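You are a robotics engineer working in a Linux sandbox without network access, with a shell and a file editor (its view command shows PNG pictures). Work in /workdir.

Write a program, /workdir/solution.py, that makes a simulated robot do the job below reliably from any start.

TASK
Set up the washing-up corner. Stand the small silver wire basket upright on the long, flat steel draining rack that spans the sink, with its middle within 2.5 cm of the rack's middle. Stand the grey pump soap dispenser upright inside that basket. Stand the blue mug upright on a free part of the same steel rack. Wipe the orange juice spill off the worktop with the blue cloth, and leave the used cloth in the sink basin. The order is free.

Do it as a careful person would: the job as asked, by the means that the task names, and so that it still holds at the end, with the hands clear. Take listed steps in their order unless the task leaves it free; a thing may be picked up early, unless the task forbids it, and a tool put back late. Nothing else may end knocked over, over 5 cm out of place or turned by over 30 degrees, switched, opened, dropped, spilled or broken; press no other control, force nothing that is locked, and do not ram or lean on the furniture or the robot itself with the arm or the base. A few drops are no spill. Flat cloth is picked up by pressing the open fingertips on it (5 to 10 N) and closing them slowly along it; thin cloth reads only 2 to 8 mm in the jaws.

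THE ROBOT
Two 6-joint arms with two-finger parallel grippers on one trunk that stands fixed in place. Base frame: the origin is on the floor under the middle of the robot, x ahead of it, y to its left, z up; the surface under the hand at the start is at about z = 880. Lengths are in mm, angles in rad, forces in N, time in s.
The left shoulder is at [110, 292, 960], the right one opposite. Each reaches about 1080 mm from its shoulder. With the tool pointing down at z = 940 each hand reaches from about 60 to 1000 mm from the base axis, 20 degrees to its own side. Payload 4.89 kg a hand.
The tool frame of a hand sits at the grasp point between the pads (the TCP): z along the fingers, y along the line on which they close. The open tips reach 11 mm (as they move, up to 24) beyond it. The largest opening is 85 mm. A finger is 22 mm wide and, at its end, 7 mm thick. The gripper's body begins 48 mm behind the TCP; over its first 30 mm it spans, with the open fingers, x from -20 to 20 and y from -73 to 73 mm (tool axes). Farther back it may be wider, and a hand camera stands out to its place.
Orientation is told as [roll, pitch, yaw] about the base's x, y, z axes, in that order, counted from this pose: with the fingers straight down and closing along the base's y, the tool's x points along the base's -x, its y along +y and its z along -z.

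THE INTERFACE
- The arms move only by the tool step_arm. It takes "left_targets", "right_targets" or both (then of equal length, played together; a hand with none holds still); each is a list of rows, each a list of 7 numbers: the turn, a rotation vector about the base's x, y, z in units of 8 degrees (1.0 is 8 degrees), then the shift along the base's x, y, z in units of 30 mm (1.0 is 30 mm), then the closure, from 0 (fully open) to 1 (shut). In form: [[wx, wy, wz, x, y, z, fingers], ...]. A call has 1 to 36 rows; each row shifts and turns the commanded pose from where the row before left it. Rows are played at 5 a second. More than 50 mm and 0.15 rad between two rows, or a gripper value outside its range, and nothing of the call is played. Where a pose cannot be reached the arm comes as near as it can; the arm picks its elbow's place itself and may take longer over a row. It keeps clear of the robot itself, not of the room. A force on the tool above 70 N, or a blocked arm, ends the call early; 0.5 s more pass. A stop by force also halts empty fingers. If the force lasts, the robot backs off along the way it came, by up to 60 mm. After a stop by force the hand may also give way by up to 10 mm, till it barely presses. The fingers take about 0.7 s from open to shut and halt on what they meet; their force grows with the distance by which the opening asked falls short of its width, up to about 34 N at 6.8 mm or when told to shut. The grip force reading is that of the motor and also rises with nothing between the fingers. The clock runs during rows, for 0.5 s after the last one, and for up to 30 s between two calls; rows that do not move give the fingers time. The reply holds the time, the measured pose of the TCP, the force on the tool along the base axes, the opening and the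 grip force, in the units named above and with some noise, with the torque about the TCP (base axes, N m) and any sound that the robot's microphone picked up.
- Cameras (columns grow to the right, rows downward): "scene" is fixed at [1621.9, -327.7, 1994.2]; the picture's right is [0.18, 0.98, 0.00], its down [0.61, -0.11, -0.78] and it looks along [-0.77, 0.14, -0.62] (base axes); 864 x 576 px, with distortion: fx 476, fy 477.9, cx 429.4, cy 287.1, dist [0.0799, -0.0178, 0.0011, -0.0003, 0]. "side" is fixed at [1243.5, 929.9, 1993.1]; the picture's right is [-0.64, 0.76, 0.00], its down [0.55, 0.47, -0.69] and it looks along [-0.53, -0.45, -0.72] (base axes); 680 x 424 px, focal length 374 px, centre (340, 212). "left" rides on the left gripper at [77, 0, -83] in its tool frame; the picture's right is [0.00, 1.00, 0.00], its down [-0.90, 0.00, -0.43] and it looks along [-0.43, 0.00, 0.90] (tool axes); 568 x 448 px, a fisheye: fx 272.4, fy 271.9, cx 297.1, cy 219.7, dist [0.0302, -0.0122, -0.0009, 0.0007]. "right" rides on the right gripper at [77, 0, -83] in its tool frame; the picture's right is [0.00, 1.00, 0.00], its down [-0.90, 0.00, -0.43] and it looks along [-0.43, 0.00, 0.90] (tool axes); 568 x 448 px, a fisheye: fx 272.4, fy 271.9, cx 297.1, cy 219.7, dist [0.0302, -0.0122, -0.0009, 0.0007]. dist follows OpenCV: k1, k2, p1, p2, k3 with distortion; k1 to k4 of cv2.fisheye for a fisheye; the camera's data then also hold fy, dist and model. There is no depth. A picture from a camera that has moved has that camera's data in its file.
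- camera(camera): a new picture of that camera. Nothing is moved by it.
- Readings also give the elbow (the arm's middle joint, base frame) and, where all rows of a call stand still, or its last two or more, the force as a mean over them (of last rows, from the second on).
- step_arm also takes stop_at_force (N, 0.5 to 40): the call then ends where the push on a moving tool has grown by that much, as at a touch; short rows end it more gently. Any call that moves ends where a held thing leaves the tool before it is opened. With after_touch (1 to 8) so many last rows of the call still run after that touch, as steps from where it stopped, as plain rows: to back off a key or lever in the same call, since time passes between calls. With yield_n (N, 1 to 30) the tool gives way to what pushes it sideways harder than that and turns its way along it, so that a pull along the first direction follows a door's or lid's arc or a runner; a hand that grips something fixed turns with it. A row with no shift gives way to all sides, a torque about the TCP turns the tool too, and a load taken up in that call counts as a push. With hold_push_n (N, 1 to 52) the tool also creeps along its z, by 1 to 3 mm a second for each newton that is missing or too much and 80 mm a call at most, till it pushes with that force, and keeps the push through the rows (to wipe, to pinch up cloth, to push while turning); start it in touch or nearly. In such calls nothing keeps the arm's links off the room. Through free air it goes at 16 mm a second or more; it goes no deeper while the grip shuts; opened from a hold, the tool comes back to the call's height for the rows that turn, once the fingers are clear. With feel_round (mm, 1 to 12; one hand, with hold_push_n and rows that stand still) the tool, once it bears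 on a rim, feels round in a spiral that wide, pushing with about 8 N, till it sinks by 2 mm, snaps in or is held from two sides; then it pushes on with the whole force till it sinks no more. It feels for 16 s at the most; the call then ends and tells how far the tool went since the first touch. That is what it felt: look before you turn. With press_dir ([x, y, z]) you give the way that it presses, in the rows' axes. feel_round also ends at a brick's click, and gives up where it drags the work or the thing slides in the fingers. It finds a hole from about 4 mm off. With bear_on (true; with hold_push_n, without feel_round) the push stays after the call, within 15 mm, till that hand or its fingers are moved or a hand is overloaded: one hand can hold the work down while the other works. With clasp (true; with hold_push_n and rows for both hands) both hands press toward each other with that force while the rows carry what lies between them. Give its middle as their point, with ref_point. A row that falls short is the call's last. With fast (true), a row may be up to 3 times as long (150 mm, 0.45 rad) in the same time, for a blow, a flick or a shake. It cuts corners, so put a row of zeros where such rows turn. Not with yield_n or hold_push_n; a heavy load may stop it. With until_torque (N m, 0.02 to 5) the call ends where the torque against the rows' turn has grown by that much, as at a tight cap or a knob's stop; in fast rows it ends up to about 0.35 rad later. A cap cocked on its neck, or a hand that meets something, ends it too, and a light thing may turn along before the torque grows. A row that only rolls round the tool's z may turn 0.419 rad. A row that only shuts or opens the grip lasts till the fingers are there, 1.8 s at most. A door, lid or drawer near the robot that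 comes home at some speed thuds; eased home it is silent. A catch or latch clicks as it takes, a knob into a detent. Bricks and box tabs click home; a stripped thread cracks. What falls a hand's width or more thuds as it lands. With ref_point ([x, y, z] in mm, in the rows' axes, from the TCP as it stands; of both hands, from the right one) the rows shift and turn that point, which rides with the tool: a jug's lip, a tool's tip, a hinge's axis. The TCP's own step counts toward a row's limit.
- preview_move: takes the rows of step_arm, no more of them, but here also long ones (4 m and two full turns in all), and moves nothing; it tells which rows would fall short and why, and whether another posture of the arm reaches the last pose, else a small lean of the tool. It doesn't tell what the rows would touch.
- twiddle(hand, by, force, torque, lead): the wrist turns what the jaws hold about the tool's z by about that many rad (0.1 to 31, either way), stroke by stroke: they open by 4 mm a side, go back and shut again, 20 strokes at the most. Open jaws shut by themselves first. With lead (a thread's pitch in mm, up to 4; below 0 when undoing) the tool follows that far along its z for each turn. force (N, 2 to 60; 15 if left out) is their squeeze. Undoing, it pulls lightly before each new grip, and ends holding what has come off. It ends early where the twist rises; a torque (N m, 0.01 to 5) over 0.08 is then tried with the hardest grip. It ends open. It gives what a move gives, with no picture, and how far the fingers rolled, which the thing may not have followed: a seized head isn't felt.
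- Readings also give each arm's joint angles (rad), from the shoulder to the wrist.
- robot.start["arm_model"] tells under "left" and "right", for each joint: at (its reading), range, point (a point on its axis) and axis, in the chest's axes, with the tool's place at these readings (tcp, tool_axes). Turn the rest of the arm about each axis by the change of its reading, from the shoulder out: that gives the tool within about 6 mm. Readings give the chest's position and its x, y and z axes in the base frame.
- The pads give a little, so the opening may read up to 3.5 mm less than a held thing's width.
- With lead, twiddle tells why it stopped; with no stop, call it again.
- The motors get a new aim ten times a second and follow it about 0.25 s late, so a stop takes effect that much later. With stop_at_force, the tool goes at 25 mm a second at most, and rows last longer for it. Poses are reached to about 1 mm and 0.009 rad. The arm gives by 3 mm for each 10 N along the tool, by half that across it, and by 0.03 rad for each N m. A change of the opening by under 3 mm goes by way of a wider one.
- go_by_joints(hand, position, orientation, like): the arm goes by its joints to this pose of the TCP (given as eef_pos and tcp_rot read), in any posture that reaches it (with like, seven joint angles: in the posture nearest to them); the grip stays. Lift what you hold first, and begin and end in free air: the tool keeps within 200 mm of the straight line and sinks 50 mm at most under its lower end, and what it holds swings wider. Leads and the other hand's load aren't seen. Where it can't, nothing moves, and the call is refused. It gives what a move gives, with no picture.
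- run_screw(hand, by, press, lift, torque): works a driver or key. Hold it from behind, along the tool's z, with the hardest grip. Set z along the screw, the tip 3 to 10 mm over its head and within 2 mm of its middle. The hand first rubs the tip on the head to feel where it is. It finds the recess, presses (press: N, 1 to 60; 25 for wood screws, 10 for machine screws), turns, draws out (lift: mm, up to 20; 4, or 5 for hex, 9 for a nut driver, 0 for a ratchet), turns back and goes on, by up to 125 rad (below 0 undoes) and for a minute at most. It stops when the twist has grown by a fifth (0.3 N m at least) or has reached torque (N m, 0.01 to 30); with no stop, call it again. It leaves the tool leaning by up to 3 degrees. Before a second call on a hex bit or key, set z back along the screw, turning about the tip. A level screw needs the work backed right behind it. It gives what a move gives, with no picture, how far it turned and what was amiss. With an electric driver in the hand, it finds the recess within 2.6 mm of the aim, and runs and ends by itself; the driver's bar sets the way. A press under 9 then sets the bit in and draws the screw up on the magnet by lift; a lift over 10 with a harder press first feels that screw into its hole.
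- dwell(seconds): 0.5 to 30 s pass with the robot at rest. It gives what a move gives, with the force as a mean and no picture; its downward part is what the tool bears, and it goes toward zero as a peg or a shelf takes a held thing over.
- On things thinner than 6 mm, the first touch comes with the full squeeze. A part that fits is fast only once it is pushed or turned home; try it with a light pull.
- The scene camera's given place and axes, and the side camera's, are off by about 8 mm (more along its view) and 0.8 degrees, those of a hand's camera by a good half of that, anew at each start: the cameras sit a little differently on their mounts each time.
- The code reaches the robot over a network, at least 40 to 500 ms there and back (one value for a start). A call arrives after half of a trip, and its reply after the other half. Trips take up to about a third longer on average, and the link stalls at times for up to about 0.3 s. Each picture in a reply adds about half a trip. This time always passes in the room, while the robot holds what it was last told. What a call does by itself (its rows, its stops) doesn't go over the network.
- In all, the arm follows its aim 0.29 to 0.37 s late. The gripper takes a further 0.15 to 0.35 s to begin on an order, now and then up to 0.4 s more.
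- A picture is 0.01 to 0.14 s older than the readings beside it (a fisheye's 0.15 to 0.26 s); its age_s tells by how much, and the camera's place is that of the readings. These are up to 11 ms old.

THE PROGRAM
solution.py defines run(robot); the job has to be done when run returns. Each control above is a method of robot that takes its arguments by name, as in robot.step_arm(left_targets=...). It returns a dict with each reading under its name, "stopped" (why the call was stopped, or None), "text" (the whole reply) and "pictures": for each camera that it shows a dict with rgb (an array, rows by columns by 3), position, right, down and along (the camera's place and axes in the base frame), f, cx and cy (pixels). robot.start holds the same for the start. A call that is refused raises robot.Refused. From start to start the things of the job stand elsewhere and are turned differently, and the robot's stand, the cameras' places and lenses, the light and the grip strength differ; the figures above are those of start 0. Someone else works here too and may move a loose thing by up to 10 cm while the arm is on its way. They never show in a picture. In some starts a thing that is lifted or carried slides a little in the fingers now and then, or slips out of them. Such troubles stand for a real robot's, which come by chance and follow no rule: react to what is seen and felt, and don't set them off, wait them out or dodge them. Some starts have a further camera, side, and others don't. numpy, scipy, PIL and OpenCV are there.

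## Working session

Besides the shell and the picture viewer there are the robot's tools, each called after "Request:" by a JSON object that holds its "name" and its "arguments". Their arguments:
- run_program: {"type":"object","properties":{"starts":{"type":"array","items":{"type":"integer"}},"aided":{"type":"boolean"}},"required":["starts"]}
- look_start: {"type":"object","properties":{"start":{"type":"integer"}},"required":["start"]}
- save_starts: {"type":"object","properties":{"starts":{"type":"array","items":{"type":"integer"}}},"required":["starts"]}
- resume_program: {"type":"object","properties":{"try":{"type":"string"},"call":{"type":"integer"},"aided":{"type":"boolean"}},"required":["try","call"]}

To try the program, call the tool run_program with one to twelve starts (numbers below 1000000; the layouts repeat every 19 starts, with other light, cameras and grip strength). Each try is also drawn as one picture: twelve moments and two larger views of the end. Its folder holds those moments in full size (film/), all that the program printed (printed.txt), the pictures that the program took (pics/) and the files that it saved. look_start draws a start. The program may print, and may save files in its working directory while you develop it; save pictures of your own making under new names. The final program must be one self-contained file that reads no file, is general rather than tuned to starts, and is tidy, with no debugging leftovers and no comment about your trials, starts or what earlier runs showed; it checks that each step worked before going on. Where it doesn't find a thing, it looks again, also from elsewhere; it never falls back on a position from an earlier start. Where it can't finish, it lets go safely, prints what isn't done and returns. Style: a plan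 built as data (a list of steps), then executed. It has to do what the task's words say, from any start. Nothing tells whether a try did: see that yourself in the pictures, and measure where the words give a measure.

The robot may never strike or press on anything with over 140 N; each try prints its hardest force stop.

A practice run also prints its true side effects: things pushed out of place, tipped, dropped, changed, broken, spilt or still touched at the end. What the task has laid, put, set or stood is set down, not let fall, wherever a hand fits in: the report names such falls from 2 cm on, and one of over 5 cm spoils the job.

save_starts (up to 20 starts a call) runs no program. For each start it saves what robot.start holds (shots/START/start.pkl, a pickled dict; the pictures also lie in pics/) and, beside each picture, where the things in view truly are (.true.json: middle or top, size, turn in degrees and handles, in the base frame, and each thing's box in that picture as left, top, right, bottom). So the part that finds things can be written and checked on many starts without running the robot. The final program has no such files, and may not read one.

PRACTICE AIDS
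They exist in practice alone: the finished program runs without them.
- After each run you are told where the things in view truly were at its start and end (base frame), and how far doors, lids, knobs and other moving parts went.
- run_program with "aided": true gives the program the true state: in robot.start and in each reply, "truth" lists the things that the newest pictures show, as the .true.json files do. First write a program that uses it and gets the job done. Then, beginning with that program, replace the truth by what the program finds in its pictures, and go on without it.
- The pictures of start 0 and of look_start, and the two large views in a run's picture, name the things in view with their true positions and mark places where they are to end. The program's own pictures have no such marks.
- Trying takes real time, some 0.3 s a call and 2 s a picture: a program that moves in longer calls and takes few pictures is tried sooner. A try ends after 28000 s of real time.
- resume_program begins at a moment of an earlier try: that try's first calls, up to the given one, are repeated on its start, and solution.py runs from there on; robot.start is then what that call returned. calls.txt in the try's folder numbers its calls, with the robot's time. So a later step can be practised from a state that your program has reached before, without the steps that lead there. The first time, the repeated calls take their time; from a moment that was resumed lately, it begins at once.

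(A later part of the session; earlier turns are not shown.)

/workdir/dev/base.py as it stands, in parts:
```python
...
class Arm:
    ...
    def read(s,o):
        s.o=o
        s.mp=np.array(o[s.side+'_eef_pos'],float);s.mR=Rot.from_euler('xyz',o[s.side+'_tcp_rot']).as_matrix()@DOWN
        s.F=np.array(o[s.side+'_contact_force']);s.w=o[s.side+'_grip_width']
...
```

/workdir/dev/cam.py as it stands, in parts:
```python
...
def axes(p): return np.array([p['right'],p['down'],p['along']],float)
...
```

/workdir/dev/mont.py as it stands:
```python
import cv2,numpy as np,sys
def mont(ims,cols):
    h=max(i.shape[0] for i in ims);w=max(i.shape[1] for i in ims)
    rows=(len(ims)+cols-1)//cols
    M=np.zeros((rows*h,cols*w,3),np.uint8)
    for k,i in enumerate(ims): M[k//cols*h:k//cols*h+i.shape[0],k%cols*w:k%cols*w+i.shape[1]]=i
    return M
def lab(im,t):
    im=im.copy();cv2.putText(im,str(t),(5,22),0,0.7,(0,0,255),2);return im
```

```bash
cd /workdir; mkdir -p src; cat > src/1_head.py <<'E'
"""Set up the washing-up corner: basket on the rack, soap dispenser in the basket,
mug on the rack, spill wiped off, cloth in the sink.

The left arm does the work. Rigid things are found by fitting line models to the
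pictures of its hand camera, the cloth and the spill by their colour.
Lengths are in mm and in the base frame. A pose is a 4 x 4 matrix.
"""
from dataclasses import dataclass
from functools import cached_property
from itertools import combinations, product

import cv2
import numpy as np
from scipy import fft, ndimage
from scipy.optimize import least_squares
from scipy.spatial.transform import Rotation

WORKTOP = 880.0
DOWN = np.diag([-1.0, 1.0, -1.0, 1.0])
UP = np.array([0.0, 0.0, 1.0])


# ---------------------------------------------------------------- geometry

def shift(x=0.0, y=0.0, z=0.0):
    pose = np.eye(4)
    pose[:3, 3] = x, y, z
    return pose


def turn(axis, degrees):
    pose = np.eye(4)
    pose[:3, :3] = Rotation.from_euler(axis, degrees, degrees=True).as_matrix()
    return pose


def nudges(steps):
    """Poses from rows of a shift (mm) and a rotation vector (degrees)."""
    steps = np.atleast_2d(steps)
    poses = np.tile(np.eye(4), (len(steps), 1, 1))
    poses[:, :3, :3] = Rotation.from_rotvec(steps[:, 3:], degrees=True).as_matrix()
    poses[:, :3, 3] = steps[:, :3]
    return poses


def inv(pose):
    return np.linalg.inv(pose)


def place_of(pose):
    return pose[:3, 3]


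def apply(pose, points):
    return np.asarray(points, float) @ np.swapaxes(pose[..., :3, :3], -1, -2) + (
        pose[..., None, :3, 3] if pose.ndim > 2 else pose[:3, 3])


def yaw_of(pose):
    return np.degrees(np.arctan2(pose[1, 0] - pose[0, 1], pose[0, 0] + pose[1, 1]))


def tilt_of(pose):
    return np.degrees(np.arccos(np.clip(pose[2, 2], -1, 1)))


def gap(a, b):
    """Distance and angle (degrees) between two poses."""
    angle = Rotation.from_matrix(a[:3, :3] @ b[:3, :3].T).magnitude()
    return np.linalg.norm(place_of(a) - place_of(b)), np.degrees(angle)


def at_height(pose, z):
    return shift(z=z - pose[2, 3]) @ pose


def hand_pose(place, yaw=0.0, lean=0.0):
    """Fingers down, leaning by `lean` degrees so that they point away from the camera's side."""
    return shift(*place) @ turn('z', yaw) @ turn('y', -lean) @ DOWN
E
cat > src/2_view.py <<'E'


# ---------------------------------------------------------------- pictures

class View:
    """One picture of the hand camera and the pose of the hand that took it."""

    def __init__(self, picture, hand, opening, mount):
        self.rgb = np.ascontiguousarray(picture['rgb'])
        self.focal = np.array([picture['f'], picture['fy']])
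        self.centre = np.array([picture['cx'], picture['cy']])
        self.dist = np.asarray(picture['dist'], float)
        self.hand, self.opening, self.mount = hand, opening, mount
        self.fields = {}

    @property
    def camera(self):
        return self.hand @ self.mount

    def bend(self, angle):
        a2, k = angle * angle, self.dist
        return 1 + a2 * (k[0] + a2 * (k[1] + a2 * (k[2] + a2 * k[3])))

    def project(self, points):
        c = apply(inv(self.camera), points)
        r = np.hypot(c[..., 0], c[..., 1]) + 1e-9
        angle = np.minimum(np.arctan2(r, c[..., 2]), 1.5)
        return c[..., :2] * (angle * self.bend(angle) / r)[..., None] * self.focal + self.centre

    def rays(self, pixels):
        """Unit rays in the camera's own axes."""
        xy = (np.asarray(pixels, float) - self.centre) / self.focal
        bent = angle = np.linalg.norm(xy, axis=-1) + 1e-9
        for _ in range(6):
            angle = bent / self.bend(angle)
        return np.concatenate([xy * (np.sin(angle) / bent)[..., None], np.cos(angle)[..., None]], -1)

    @staticmethod
    def sample(image, pixels):
        grid = pixels.reshape(-1, pixels.shape[-2], 2).astype(np.float32)
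        return cv2.remap(image, grid, None, cv2.INTER_LINEAR).reshape(pixels.shape[:-1] + image.shape[2:])

    @cached_property
    def clear(self):
        """1 where the picture shows the room, 0 on the gripper and outside the lens."""
        h, w = self.rgb.shape[:2]
        mask = np.zeros((h, w), np.uint8)
        cv2.circle(mask, tuple(int(c) for c in self.centre), int(1.05 * self.focal[0]), 1, -1)
        for part in gripper_parts(self.opening):
            pixels = self.project(apply(self.hand, part)).astype(np.int32)
            cv2.fillConvexPoly(mask, cv2.convexHull(pixels), 0)
        return cv2.erode(mask, np.ones((9, 9)), borderValue=0).astype(np.float32)

    def lines(self, blur):
        """The doubled direction of the edge at each pixel, of a length up to 1."""
        if blur not in self.fields:
            self.fields[blur] = cv2.GaussianBlur(edge_field(self.rgb) * self.clear[..., None], (0, 0), blur)
        return self.fields[blur]

    @cached_property
    def balanced(self):
        """The colours, with the cast of the pale worktop taken out."""
        rgb = cv2.GaussianBlur(self.rgb.astype(np.float32), (0, 0), 0.8)
        seen = rgb[(self.clear > 0) & (rgb.max(2) < 250)]
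        pale = seen[seen.sum(1) >= np.percentile(seen.sum(1), 60)]
        cast = np.median(pale / pale.mean(1, keepdims=True), 0)
        return rgb / cast.astype(np.float32)

    @cached_property
    def blue(self):
        r, g, b = np.moveaxis(self.balanced, -1, 0)
        return np.clip(((b - r) / (b + 12) - 0.1) / 0.12, 0, 1) * (b > g - 2) * self.clear

    @cached_property
    def orange(self):
        r, g, b = np.moveaxis(self.balanced, -1, 0)
        hue = (g - b) / (r - b + 1e-3)
        return np.clip(((r - b) / (r + 12) - 0.2) / 0.12, 0, 1) * (hue > 0.25) * (hue < 0.78) * self.clear


def gripper_parts(opening):
    """Corner points of the gripper's convex parts, in the tool frame."""
    def slab(depth, outline):
        return np.array([(x, y, z) for y, z in outline for x in (-depth, depth)], float)

    y, tip = opening / 2, finger_reach(opening)
    half = [slab(11, [(y, tip), (y + 7, tip), (y + 12, tip - 40), (y, tip - 40)]),
            slab(20, [(y + 2, tip - 41), (y + 30, tip - 54), (y + 30, tip - 70), (42, -84), (5, -84)])]
    palm = slab(30, [(-28, -66), (28, -66), (40, -100), (-40, -100)])
    return [part * (1, side, 1) for part in half for side in (1, -1)] + [palm]


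def finger_reach(opening):
    """How far the fingertips stand out beyond the TCP."""
    return np.sqrt(57.0 ** 2 - (opening / 2 - 5) ** 2) - 32.5


def edge_field(rgb):
    image = cv2.GaussianBlur(rgb.astype(np.float32), (0, 0), 0.7)
    gx, gy = (cv2.Sobel(image, cv2.CV_32F, *order) / 8 for order in ((1, 0), (0, 1)))
    xx, yy, xy = (gx * gx).mean(2), (gy * gy).mean(2), (gx * gy).mean(2)
    floor = 1.0 + 0.012 * image.mean(2)
    strength = np.sqrt(xx + yy)
    scale = (strength + 2 * floor) * np.sqrt(xx + yy + floor ** 2)
    return np.dstack([yy - xx, -2 * xy]) / scale[..., None]


class Map:
    """A level grid over a part of the room; rows run along y and columns along x."""

    def __init__(self, low, high, cell):
        self.low, self.cell = np.asarray(low[:2], float), cell
        self.x, self.y = np.meshgrid(*(np.arange(low[i], high[i], cell) for i in (0, 1)))

    @classmethod
    def around(cls, place, reach, cell):
        return cls(np.asarray(place[:2]) - reach, np.asarray(place[:2]) + reach, cell)

    def pixels(self, view, z):
        return view.project(np.dstack([self.x, self.y, np.full_like(self.x, z, dtype=float)]))

    def place(self, column_row):
        return self.low + self.cell * np.asarray(column_row, float)

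    def share(self, views, colour, z):
        """How much of this colour the views that see a cell show there, and how many do."""
        total, seen = np.zeros(self.x.shape), np.zeros(self.x.shape)
        for view in views:
            pixels = self.pixels(view, z)
            total += view.sample(getattr(view, colour), pixels)
            seen += view.sample(view.clear, pixels)
        return total / np.maximum(seen, 1), seen


def calibrate(views, area):
    """The camera's pose on the hand at which corners seen in two views meet best."""
    grid, patch, reach = Map(*area, 1.3), 8, 13
    edge = patch + reach
    flat = []
    for view in views:
        pixels = grid.pixels(view, WORKTOP + 5)
        usable = cv2.erode((view.sample(view.clear, pixels) > 0.99).astype(np.uint8),
                           np.ones((2 * edge + 3,) * 2), borderValue=0)
        flat.append((view.sample(cv2.cvtColor(view.rgb, cv2.COLOR_RGB2GRAY).astype(np.float32), pixels), usable))
    pairs, rays = [], []
    for i, j in combinations(range(len(views)), 2):
        corners = cv2.goodFeaturesToTrack(flat[i][0], 250, 0.004, 7, mask=flat[i][1] & flat[j][1], blockSize=7)
        for u, v in [] if corners is None else corners[:, 0].astype(int):
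            fit = cv2.matchTemplate(flat[j][0][v - edge:v + edge + 1, u - edge:u + edge + 1],
                                    flat[i][0][v - patch:v + patch + 1, u - patch:u + patch + 1],
                                    cv2.TM_CCOEFF_NORMED)
            offset = sharp_peak(fit)
            if offset is not None:
                ends = (i, (u, v)), (j, np.array([u, v]) + offset - reach)
                pairs.append((i, j))
                rays.append([views[k].rays(views[k].project([*grid.place(cell), WORKTOP + 5])) for k, cell in ends])
    start = views[0].mount
    if len(pairs) < 40:
        return start
    pairs, rays, hands = np.array(pairs), np.array(rays), np.array([view.hand for view in views])

    def misfit(step):
        cameras = (hands @ start @ nudges(step)[0])[pairs]
        a, b = np.moveaxis(np.einsum('nkij,nkj->nki', cameras[..., :3, :3], rays), 1, 0)
        normal = np.cross(a, b)
        miss = ((cameras[:, 1, :3, 3] - cameras[:, 0, :3, 3]) * normal).sum(1) / np.linalg.norm(normal, axis=1)
        return np.r_[miss, step / [12, 12, 12, 1.2, 1.2, 1.2]]

    step = np.zeros(6)
    for scale in (3.0, 1.0, 0.4):
        step = least_squares(misfit, step, loss='cauchy', f_scale=scale).x
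    return start @ nudges(step)[0]


def sharp_peak(fit):
    """Column and row of a high peak that falls off to all sides, else None."""
    _, best, _, (u, v) = cv2.minMaxLoc(fit)
    if best < 0.85 or not (0 < u < fit.shape[1] - 1 and 0 < v < fit.shape[0] - 1):
        return None
    p = fit[v - 1:v + 2, u - 1:u + 2].astype(float)
    mixed = (p[0, 0] + p[2, 2] - p[0, 2] - p[2, 0]) / 4
    curve = np.array([[p[1, 0] + p[1, 2] - 2 * best, mixed], [mixed, p[0, 1] + p[2, 1] - 2 * best]])
    steep, shallow = np.linalg.eigvalsh(curve)
    if shallow > min(-0.01, 0.15 * steep):
        return None
    return np.array([u, v]) - np.linalg.solve(curve, [(p[1, 2] - p[1, 0]) / 2, (p[2, 1] - p[0, 1]) / 2])
E
cat > dev/lib.py <<'E'
import sys,pickle,glob,os,time
sys.path.insert(0,'/workdir/dev')
from mont import mont,lab
exec(''.join(open(f).read() for f in sorted(glob.glob('/workdir/src/*.py'))))
np.set_printoptions(precision=1,suppress=True,linewidth=180)
def oldview(f,mount=None):
    d=pickle.load(open(f,'rb'));H=np.eye(4);H[:3,:3]=d['R'];H[:3,3]=d['p'];p=d['pic']
    if mount is None:
        C=np.eye(4);C[:3,:3]=np.array([p['right'],p['down'],p['along']]).T;C[:3,3]=p['position']
        C[:3,:3]=Rotation.from_matrix(C[:3,:3]).as_matrix();mount=inv(H)@C
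    v=View(p,H,85.,mount);v.truth={t['name']:t for t in d['truth'] or []};return v
def survey(run):
    v0=oldview(run+'/v0.pkl');return [oldview(f'{run}/v{k}.pkl',v0.mount) for k in range(6)]
E
cat > dev/t5.py <<'E'
from lib import *
ims=[]
for s in (2,15,12,3,9):
    V=survey(f'runs/005_start{s}');t=time.time()
    m=calibrate(V,((250,-350),(1000,700)));d=inv(V[0].mount)@m
    print(s,place_of(m).round(2),place_of(V[0].mount),np.degrees(Rotation.from_matrix(d[:3,:3]).as_rotvec()).round(2).tolist(),time.time()-t)
    for sub in ([0,1,2,3],[2,3,4,5],[0,2,4,5]):
        m2=calibrate([V[k] for k in sub],((250,-350),(1000,700)));print('    ',place_of(m2)-place_of(m),round(gap(m,m2)[1],2))
    pickle.dump(m,open(f'runs/005_start{s}/mount.pk','wb'))
    for n,w in (('v1',85),('b1',38),('b2',5.6)):
      if s in(15,12):
        v=oldview(f'runs/005_start{s}/{n}.pkl',m);v.opening=w
        im=v.rgb.copy();im[v.clear<.5,0]=160;ims.append(im[...,::-1])
cv2.imwrite('v/a.png',mont(ims,3))
E
python3 dev/t5.py
```

```text
2 [ 71.5  -0.9 -83.7] [ 77.7   0.3 -83.7] [-0.07, 0.04, -0.28] 0.5384645462036133
     [-1.3 -2.2 12.8] 0.18
     [ 1.1 -0.1 -2.3] 0.14
     [ 1.9 -0.7 -6.2] 0.07
15 [ 76.3   4.7 -78.5] [ 78.   -1.1 -83.8] [-0.13, 0.21, 0.06] 0.472306489944458
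     [1.8 0.6 4.1] 0.3
     [-0.1 -0.5 -2. ] 0.12
     [ 3.1  0.4 -3.5] 0.19
12 [ 75.5  -0.1 -85.5] [ 77.9   0.2 -84.1] [-0.18, -0.28, 0.28] 0.5611920356750488
     [ 0.3 -3.5  9.6] 0.23
     [-1.4 -0.2 -0.5] 0.11
     [-2.3  0.9  4.1] 0.07
3 [ 77.8  -0.1 -85.3] [ 78.8  -0.1 -83.8] [-0.07, -0.15, 0.18] 0.5147054195404053
     [-3.1 -2.8 13.1] 0.2
     [-1.7  0.6 -1.9] 0.25
     [-2.   1.9 -2.7] 0.41
9 [ 78.7  -2.4 -80. ] [ 77.8  -0.  -83.7] [-0.68, -0.23, 0.44] 0.4907667636871338
     [-1.7 -2.8 11.9] 0.11
     [-0.9  0.5 -1.7] 0.2
     [ 0.5  0.  -3.7] 0.12
```

View /workdir/v/a.png

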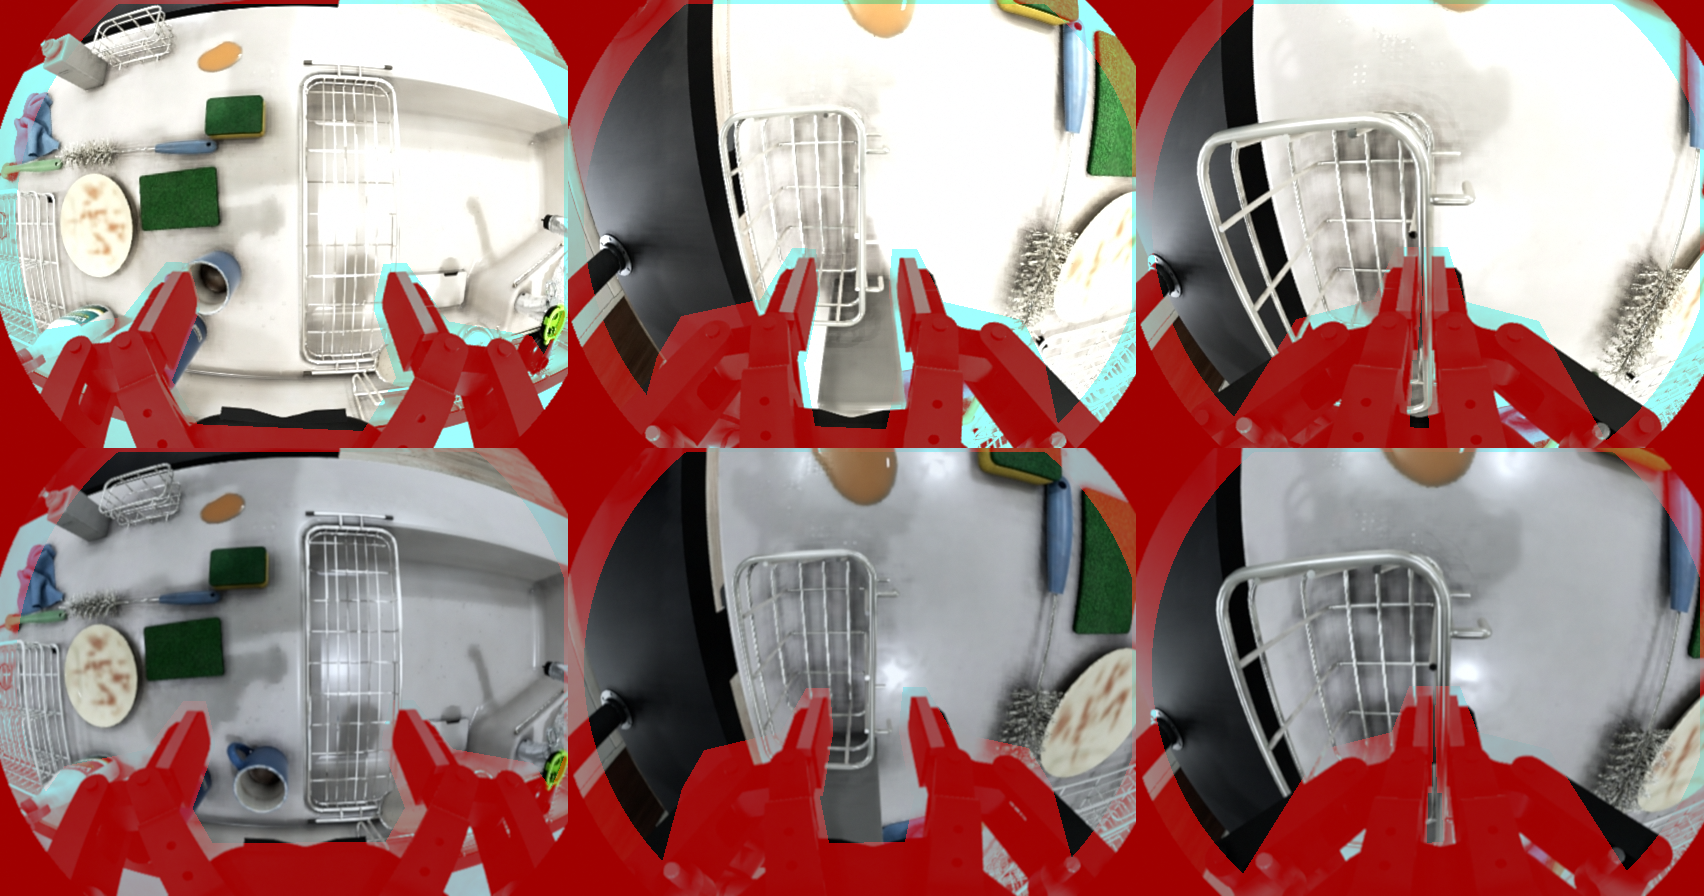

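```bash
cd /workdir && ls -la . src dev runs && cat src/1_head.py src/2_view.py
```

```text
.:
total 44
drwxr-xr-x  9 agent agent 4096 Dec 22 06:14 .
drwxr-xr-x 22 root  root  4096 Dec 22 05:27 ..
drwxr-xr-x  2 agent agent 4096 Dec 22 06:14 dev
drwxr-xr-x  2 agent agent 4096 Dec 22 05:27 pics
drwxr-xr-x 10 agent agent 4096 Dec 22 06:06 runs
drwxr-xr-x 21 agent agent 4096 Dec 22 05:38 shots
-rw-r--r--  1 agent agent 5657 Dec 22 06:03 solution.py
drwxr-xr-x  2 agent agent 4096 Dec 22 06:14 src
drwxr-xr-x  3 agent agent 4096 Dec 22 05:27 start0
drwxr-xr-x  2 agent agent 4096 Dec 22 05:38 v

dev:
total 60
drwxr-xr-x 2 agent agent 4096 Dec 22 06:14 .
drwxr-xr-x 9 agent agent 4096 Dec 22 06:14 ..
-rw-r--r-- 1 agent agent 2154 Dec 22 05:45 base.py
-rw-r--r-- 1 agent agent 2912 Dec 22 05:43 cal.py
-rw-r--r-- 1 agent agent 2111 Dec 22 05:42 cam.py
-rw-r--r-- 1 agent agent  730 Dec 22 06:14 lib.py
-rw-r--r-- 1 agent agent  388 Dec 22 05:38 mont.py
-rw-r--r-- 1 agent agent  224 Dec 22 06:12 pl.sh
-rw-r--r-- 1 agent agent  176 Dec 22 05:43 q4.npy
-rw-r--r-- 1 agent agent  788 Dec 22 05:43 t1.py
-rw-r--r-- 1 agent agent 1193 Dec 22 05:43 t2.py
-rw-r--r-- 1 agent agent  792 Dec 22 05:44 t3.py
-rw-r--r-- 1 agent agent 2234 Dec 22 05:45 t4.py
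-rw-r--r-- 1 agent agent  776 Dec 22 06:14 t5.py
-rw-r--r-- 1 agent agent  900 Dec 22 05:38 tab.py

runs:
total 40
drwxr-xr-x 10 agent agent 4096 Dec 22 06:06 .
drwxr-xr-x  9 agent agent 4096 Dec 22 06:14 ..
drwxr-xr-x  4 agent agent 4096 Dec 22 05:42 002_start4
drwxr-xr-x  4 agent agent 4096 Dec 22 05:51 003_start1
drwxr-xr-x  4 agent agent 4096 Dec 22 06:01 004_start1
drwxr-xr-x  4 agent agent 4096 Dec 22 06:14 005_start12
drwxr-xr-x  4 agent agent 4096 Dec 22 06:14 005_start15
drwxr-xr-x  4 agent agent 4096 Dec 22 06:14 005_start2
drwxr-xr-x  4 agent agent 4096 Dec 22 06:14 005_start3
drwxr-xr-x  4 agent agent 4096 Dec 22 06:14 005_start9

src:
total 24
drwxr-xr-x 2 agent agent 4096 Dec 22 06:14 .
drwxr-xr-x 9 agent agent 4096 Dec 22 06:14 ..
-rw-r--r-- 1 agent agent 2292 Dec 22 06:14 1_head.py
-rw-r--r-- 1 agent agent 8434 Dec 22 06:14 2_view.py
"""Set up the washing-up corner: basket on the rack, soap dispenser in the basket,
mug on the rack, spill wiped off, cloth in the sink.

The left arm does the work. Rigid things are found by fitting line models to the
pictures of its hand camera, the cloth and the spill by their colour.
Lengths are in mm and in the base frame. A pose is a 4 x 4 matrix.
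"""
from dataclasses import dataclass
from functools import cached_property
from itertools import combinations, product

import cv2
import numpy as np
from scipy import fft, ndimage
from scipy.optimize import least_squares
from scipy.spatial.transform import Rotation

WORKTOP = 880.0
DOWN = np.diag([-1.0, 1.0, -1.0, 1.0])
UP = np.array([0.0, 0.0, 1.0])


# ---------------------------------------------------------------- geometry

def shift(x=0.0, y=0.0, z=0.0):
    pose = np.eye(4)
    pose[:3, 3] = x, y, z
    return pose


def turn(axis, degrees):
    pose = np.eye(4)
    pose[:3, :3] = Rotation.from_euler(axis, degrees, degrees=True).as_matrix()
    return pose


def nudges(steps):
    """Poses from rows of a shift (mm) and a rotation vector (degrees)."""
    steps = np.atleast_2d(steps)
    poses = np.tile(np.eye(4), (len(steps), 1, 1))
    poses[:, :3, :3] = Rotation.from_rotvec(steps[:, 3:], degrees=True).as_matrix()
    poses[:, :3, 3] = steps[:, :3]
    return poses


def inv(pose):
    return np.linalg.inv(pose)


def place_of(pose):
    return pose[:3, 3]


def apply(pose, points):
    return np.asarray(points, float) @ np.swapaxes(pose[..., :3, :3], -1, -2) + (
        pose[..., None, :3, 3] if pose.ndim > 2 else pose[:3, 3])


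def yaw_of(pose):
    return np.degrees(np.arctan2(pose[1, 0] - pose[0, 1], pose[0, 0] + pose[1, 1]))


def tilt_of(pose):
    return np.degrees(np.arccos(np.clip(pose[2, 2], -1, 1)))


def gap(a, b):
    """Distance and angle (degrees) between two poses."""
    angle = Rotation.from_matrix(a[:3, :3] @ b[:3, :3].T).magnitude()
    return np.linalg.norm(place_of(a) - place_of(b)), np.degrees(angle)


def at_height(pose, z):
    return shift(z=z - pose[2, 3]) @ pose


def hand_pose(place, yaw=0.0, lean=0.0):
    """Fingers down, leaning by `lean` degrees so that they point away from the camera's side."""
    return shift(*place) @ turn('z', yaw) @ turn('y', -lean) @ DOWN


# ---------------------------------------------------------------- pictures

class View:
    """One picture of the hand camera and the pose of the hand that took it."""

    def __init__(self, picture, hand, opening, mount):
        self.rgb = np.ascontiguousarray(picture['rgb'])
        self.focal = np.array([picture['f'], picture['fy']])
        self.centre = np.array([picture['cx'], picture['cy']])
        self.dist = np.asarray(picture['dist'], float)
        self.hand, self.opening, self.mount = hand, opening, mount
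        self.fields = {}

    @property
    def camera(self):
        return self.hand @ self.mount

    def bend(self, angle):
        a2, k = angle * angle, self.dist
        return 1 + a2 * (k[0] + a2 * (k[1] + a2 * (k[2] + a2 * k[3])))

    def project(self, points):
        c = apply(inv(self.camera), points)
        r = np.hypot(c[..., 0], c[..., 1]) + 1e-9
        angle = np.minimum(np.arctan2(r, c[..., 2]), 1.5)
        return c[..., :2] * (angle * self.bend(angle) / r)[..., None] * self.focal + self.centre

    def rays(self, pixels):
        """Unit rays in the camera's own axes."""
        xy = (np.asarray(pixels, float) - self.centre) / self.focal
        bent = angle = np.linalg.norm(xy, axis=-1) + 1e-9
        for _ in range(6):
            angle = bent / self.bend(angle)
        return np.concatenate([xy * (np.sin(angle) / bent)[..., None], np.cos(angle)[..., None]], -1)

    @staticmethod
    def sample(image, pixels):
        grid = pixels.reshape(-1, pixels.shape[-2], 2).astype(np.float32)
        return cv2.remap(image, grid, None, cv2.INTER_LINEAR).reshape(pixels.shape[:-1] + image.shape[2:])

    @cached_property
    def clear(self):
        """1 where the picture shows the room, 0 on the gripper and outside the lens."""
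        h, w = self.rgb.shape[:2]
        mask = np.zeros((h, w), np.uint8)
        cv2.circle(mask, tuple(int(c) for c in self.centre), int(1.05 * self.focal[0]), 1, -1)
        for part in gripper_parts(self.opening):
            pixels = self.project(apply(self.hand, part)).astype(np.int32)
            cv2.fillConvexPoly(mask, cv2.convexHull(pixels), 0)
        return cv2.erode(mask, np.ones((9, 9)), borderValue=0).astype(np.float32)

    def lines(self, blur):
        """The doubled direction of the edge at each pixel, of a length up to 1."""
        if blur not in self.fields:
            self.fields[blur] = cv2.GaussianBlur(edge_field(self.rgb) * self.clear[..., None], (0, 0), blur)
        return self.fields[blur]

    @cached_property
    def balanced(self):
        """The colours, with the cast of the pale worktop taken out."""
        rgb = cv2.GaussianBlur(self.rgb.astype(np.float32), (0, 0), 0.8)
        seen = rgb[(self.clear > 0) & (rgb.max(2) < 250)]
        pale = seen[seen.sum(1) >= np.percentile(seen.sum(1), 60)]
        cast = np.median(pale / pale.mean(1, keepdims=True), 0)
        return rgb / cast.astype(np.float32)

    @cached_property
    def blue(self):
        r, g, b = np.moveaxis(self.balanced, -1, 0)
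        return np.clip(((b - r) / (b + 12) - 0.1) / 0.12, 0, 1) * (b > g - 2) * self.clear

    @cached_property
    def orange(self):
        r, g, b = np.moveaxis(self.balanced, -1, 0)
        hue = (g - b) / (r - b + 1e-3)
        return np.clip(((r - b) / (r + 12) - 0.2) / 0.12, 0, 1) * (hue > 0.25) * (hue < 0.78) * self.clear


def gripper_parts(opening):
    """Corner points of the gripper's convex parts, in the tool frame."""
    def slab(depth, outline):
        return np.array([(x, y, z) for y, z in outline for x in (-depth, depth)], float)

    y, tip = opening / 2, finger_reach(opening)
    half = [slab(11, [(y, tip), (y + 7, tip), (y + 12, tip - 40), (y, tip - 40)]),
            slab(20, [(y + 2, tip - 41), (y + 30, tip - 54), (y + 30, tip - 70), (42, -84), (5, -84)])]
    palm = slab(30, [(-28, -66), (28, -66), (40, -100), (-40, -100)])
    return [part * (1, side, 1) for part in half for side in (1, -1)] + [palm]


def finger_reach(opening):
    """How far the fingertips stand out beyond the TCP."""
    return np.sqrt(57.0 ** 2 - (opening / 2 - 5) ** 2) - 32.5


def edge_field(rgb):
    image = cv2.GaussianBlur(rgb.astype(np.float32), (0, 0), 0.7)
    gx, gy = (cv2.Sobel(image, cv2.CV_32F, *order) / 8 for order in ((1, 0), (0, 1)))
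    xx, yy, xy = (gx * gx).mean(2), (gy * gy).mean(2), (gx * gy).mean(2)
    floor = 1.0 + 0.012 * image.mean(2)
    strength = np.sqrt(xx + yy)
    scale = (strength + 2 * floor) * np.sqrt(xx + yy + floor ** 2)
    return np.dstack([yy - xx, -2 * xy]) / scale[..., None]


class Map:
    """A level grid over a part of the room; rows run along y and columns along x."""

    def __init__(self, low, high, cell):
        self.low, self.cell = np.asarray(low[:2], float), cell
        self.x, self.y = np.meshgrid(*(np.arange(low[i], high[i], cell) for i in (0, 1)))

    @classmethod
    def around(cls, place, reach, cell):
        return cls(np.asarray(place[:2]) - reach, np.asarray(place[:2]) + reach, cell)

    def pixels(self, view, z):
        return view.project(np.dstack([self.x, self.y, np.full_like(self.x, z, dtype=float)]))

    def place(self, column_row):
        return self.low + self.cell * np.asarray(column_row, float)

    def share(self, views, colour, z):
        """How much of this colour the views that see a cell show there, and how many do."""
        total, seen = np.zeros(self.x.shape), np.zeros(self.x.shape)
        for view in views:
            pixels = self.pixels(view, z)
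            total += view.sample(getattr(view, colour), pixels)
            seen += view.sample(view.clear, pixels)
        return total / np.maximum(seen, 1), seen


def calibrate(views, area):
    """The camera's pose on the hand at which corners seen in two views meet best."""
    grid, patch, reach = Map(*area, 1.3), 8, 13
    edge = patch + reach
    flat = []
    for view in views:
        pixels = grid.pixels(view, WORKTOP + 5)
        usable = cv2.erode((view.sample(view.clear, pixels) > 0.99).astype(np.uint8),
                           np.ones((2 * edge + 3,) * 2), borderValue=0)
        flat.append((view.sample(cv2.cvtColor(view.rgb, cv2.COLOR_RGB2GRAY).astype(np.float32), pixels), usable))
    pairs, rays = [], []
    for i, j in combinations(range(len(views)), 2):
        corners = cv2.goodFeaturesToTrack(flat[i][0], 250, 0.004, 7, mask=flat[i][1] & flat[j][1], blockSize=7)
        for u, v in [] if corners is None else corners[:, 0].astype(int):
            fit = cv2.matchTemplate(flat[j][0][v - edge:v + edge + 1, u - edge:u + edge + 1],
                                    flat[i][0][v - patch:v + patch + 1, u - patch:u + patch + 1],
                                    cv2.TM_CCOEFF_NORMED)
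            offset = sharp_peak(fit)
            if offset is not None:
                ends = (i, (u, v)), (j, np.array([u, v]) + offset - reach)
                pairs.append((i, j))
                rays.append([views[k].rays(views[k].project([*grid.place(cell), WORKTOP + 5])) for k, cell in ends])
    start = views[0].mount
    if len(pairs) < 40:
        return start
    pairs, rays, hands = np.array(pairs), np.array(rays), np.array([view.hand for view in views])

    def misfit(step):
        cameras = (hands @ start @ nudges(step)[0])[pairs]
        a, b = np.moveaxis(np.einsum('nkij,nkj->nki', cameras[..., :3, :3], rays), 1, 0)
        normal = np.cross(a, b)
        miss = ((cameras[:, 1, :3, 3] - cameras[:, 0, :3, 3]) * normal).sum(1) / np.linalg.norm(normal, axis=1)
        return np.r_[miss, step / [12, 12, 12, 1.2, 1.2, 1.2]]

    step = np.zeros(6)
    for scale in (3.0, 1.0, 0.4):
        step = least_squares(misfit, step, loss='cauchy', f_scale=scale).x
    return start @ nudges(step)[0]


def sharp_peak(fit):
    """Column and row of a high peak that falls off to all sides, else None."""
    _, best, _, (u, v) = cv2.minMaxLoc(fit)
    if best < 0.85 or not (0 < u < fit.shape[1] - 1 and 0 < v < fit.shape[0] - 1):
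        return None
    p = fit[v - 1:v + 2, u - 1:u + 2].astype(float)
    mixed = (p[0, 0] + p[2, 2] - p[0, 2] - p[2, 0]) / 4
    curve = np.array([[p[1, 0] + p[1, 2] - 2 * best, mixed], [mixed, p[0, 1] + p[2, 1] - 2 * best]])
    steep, shallow = np.linalg.eigvalsh(curve)
    if shallow > min(-0.01, 0.15 * steep):
        return None
    return np.array([u, v]) - np.linalg.solve(curve, [(p[1, 2] - p[1, 0]) / 2, (p[2, 1] - p[0, 1]) / 2])
```

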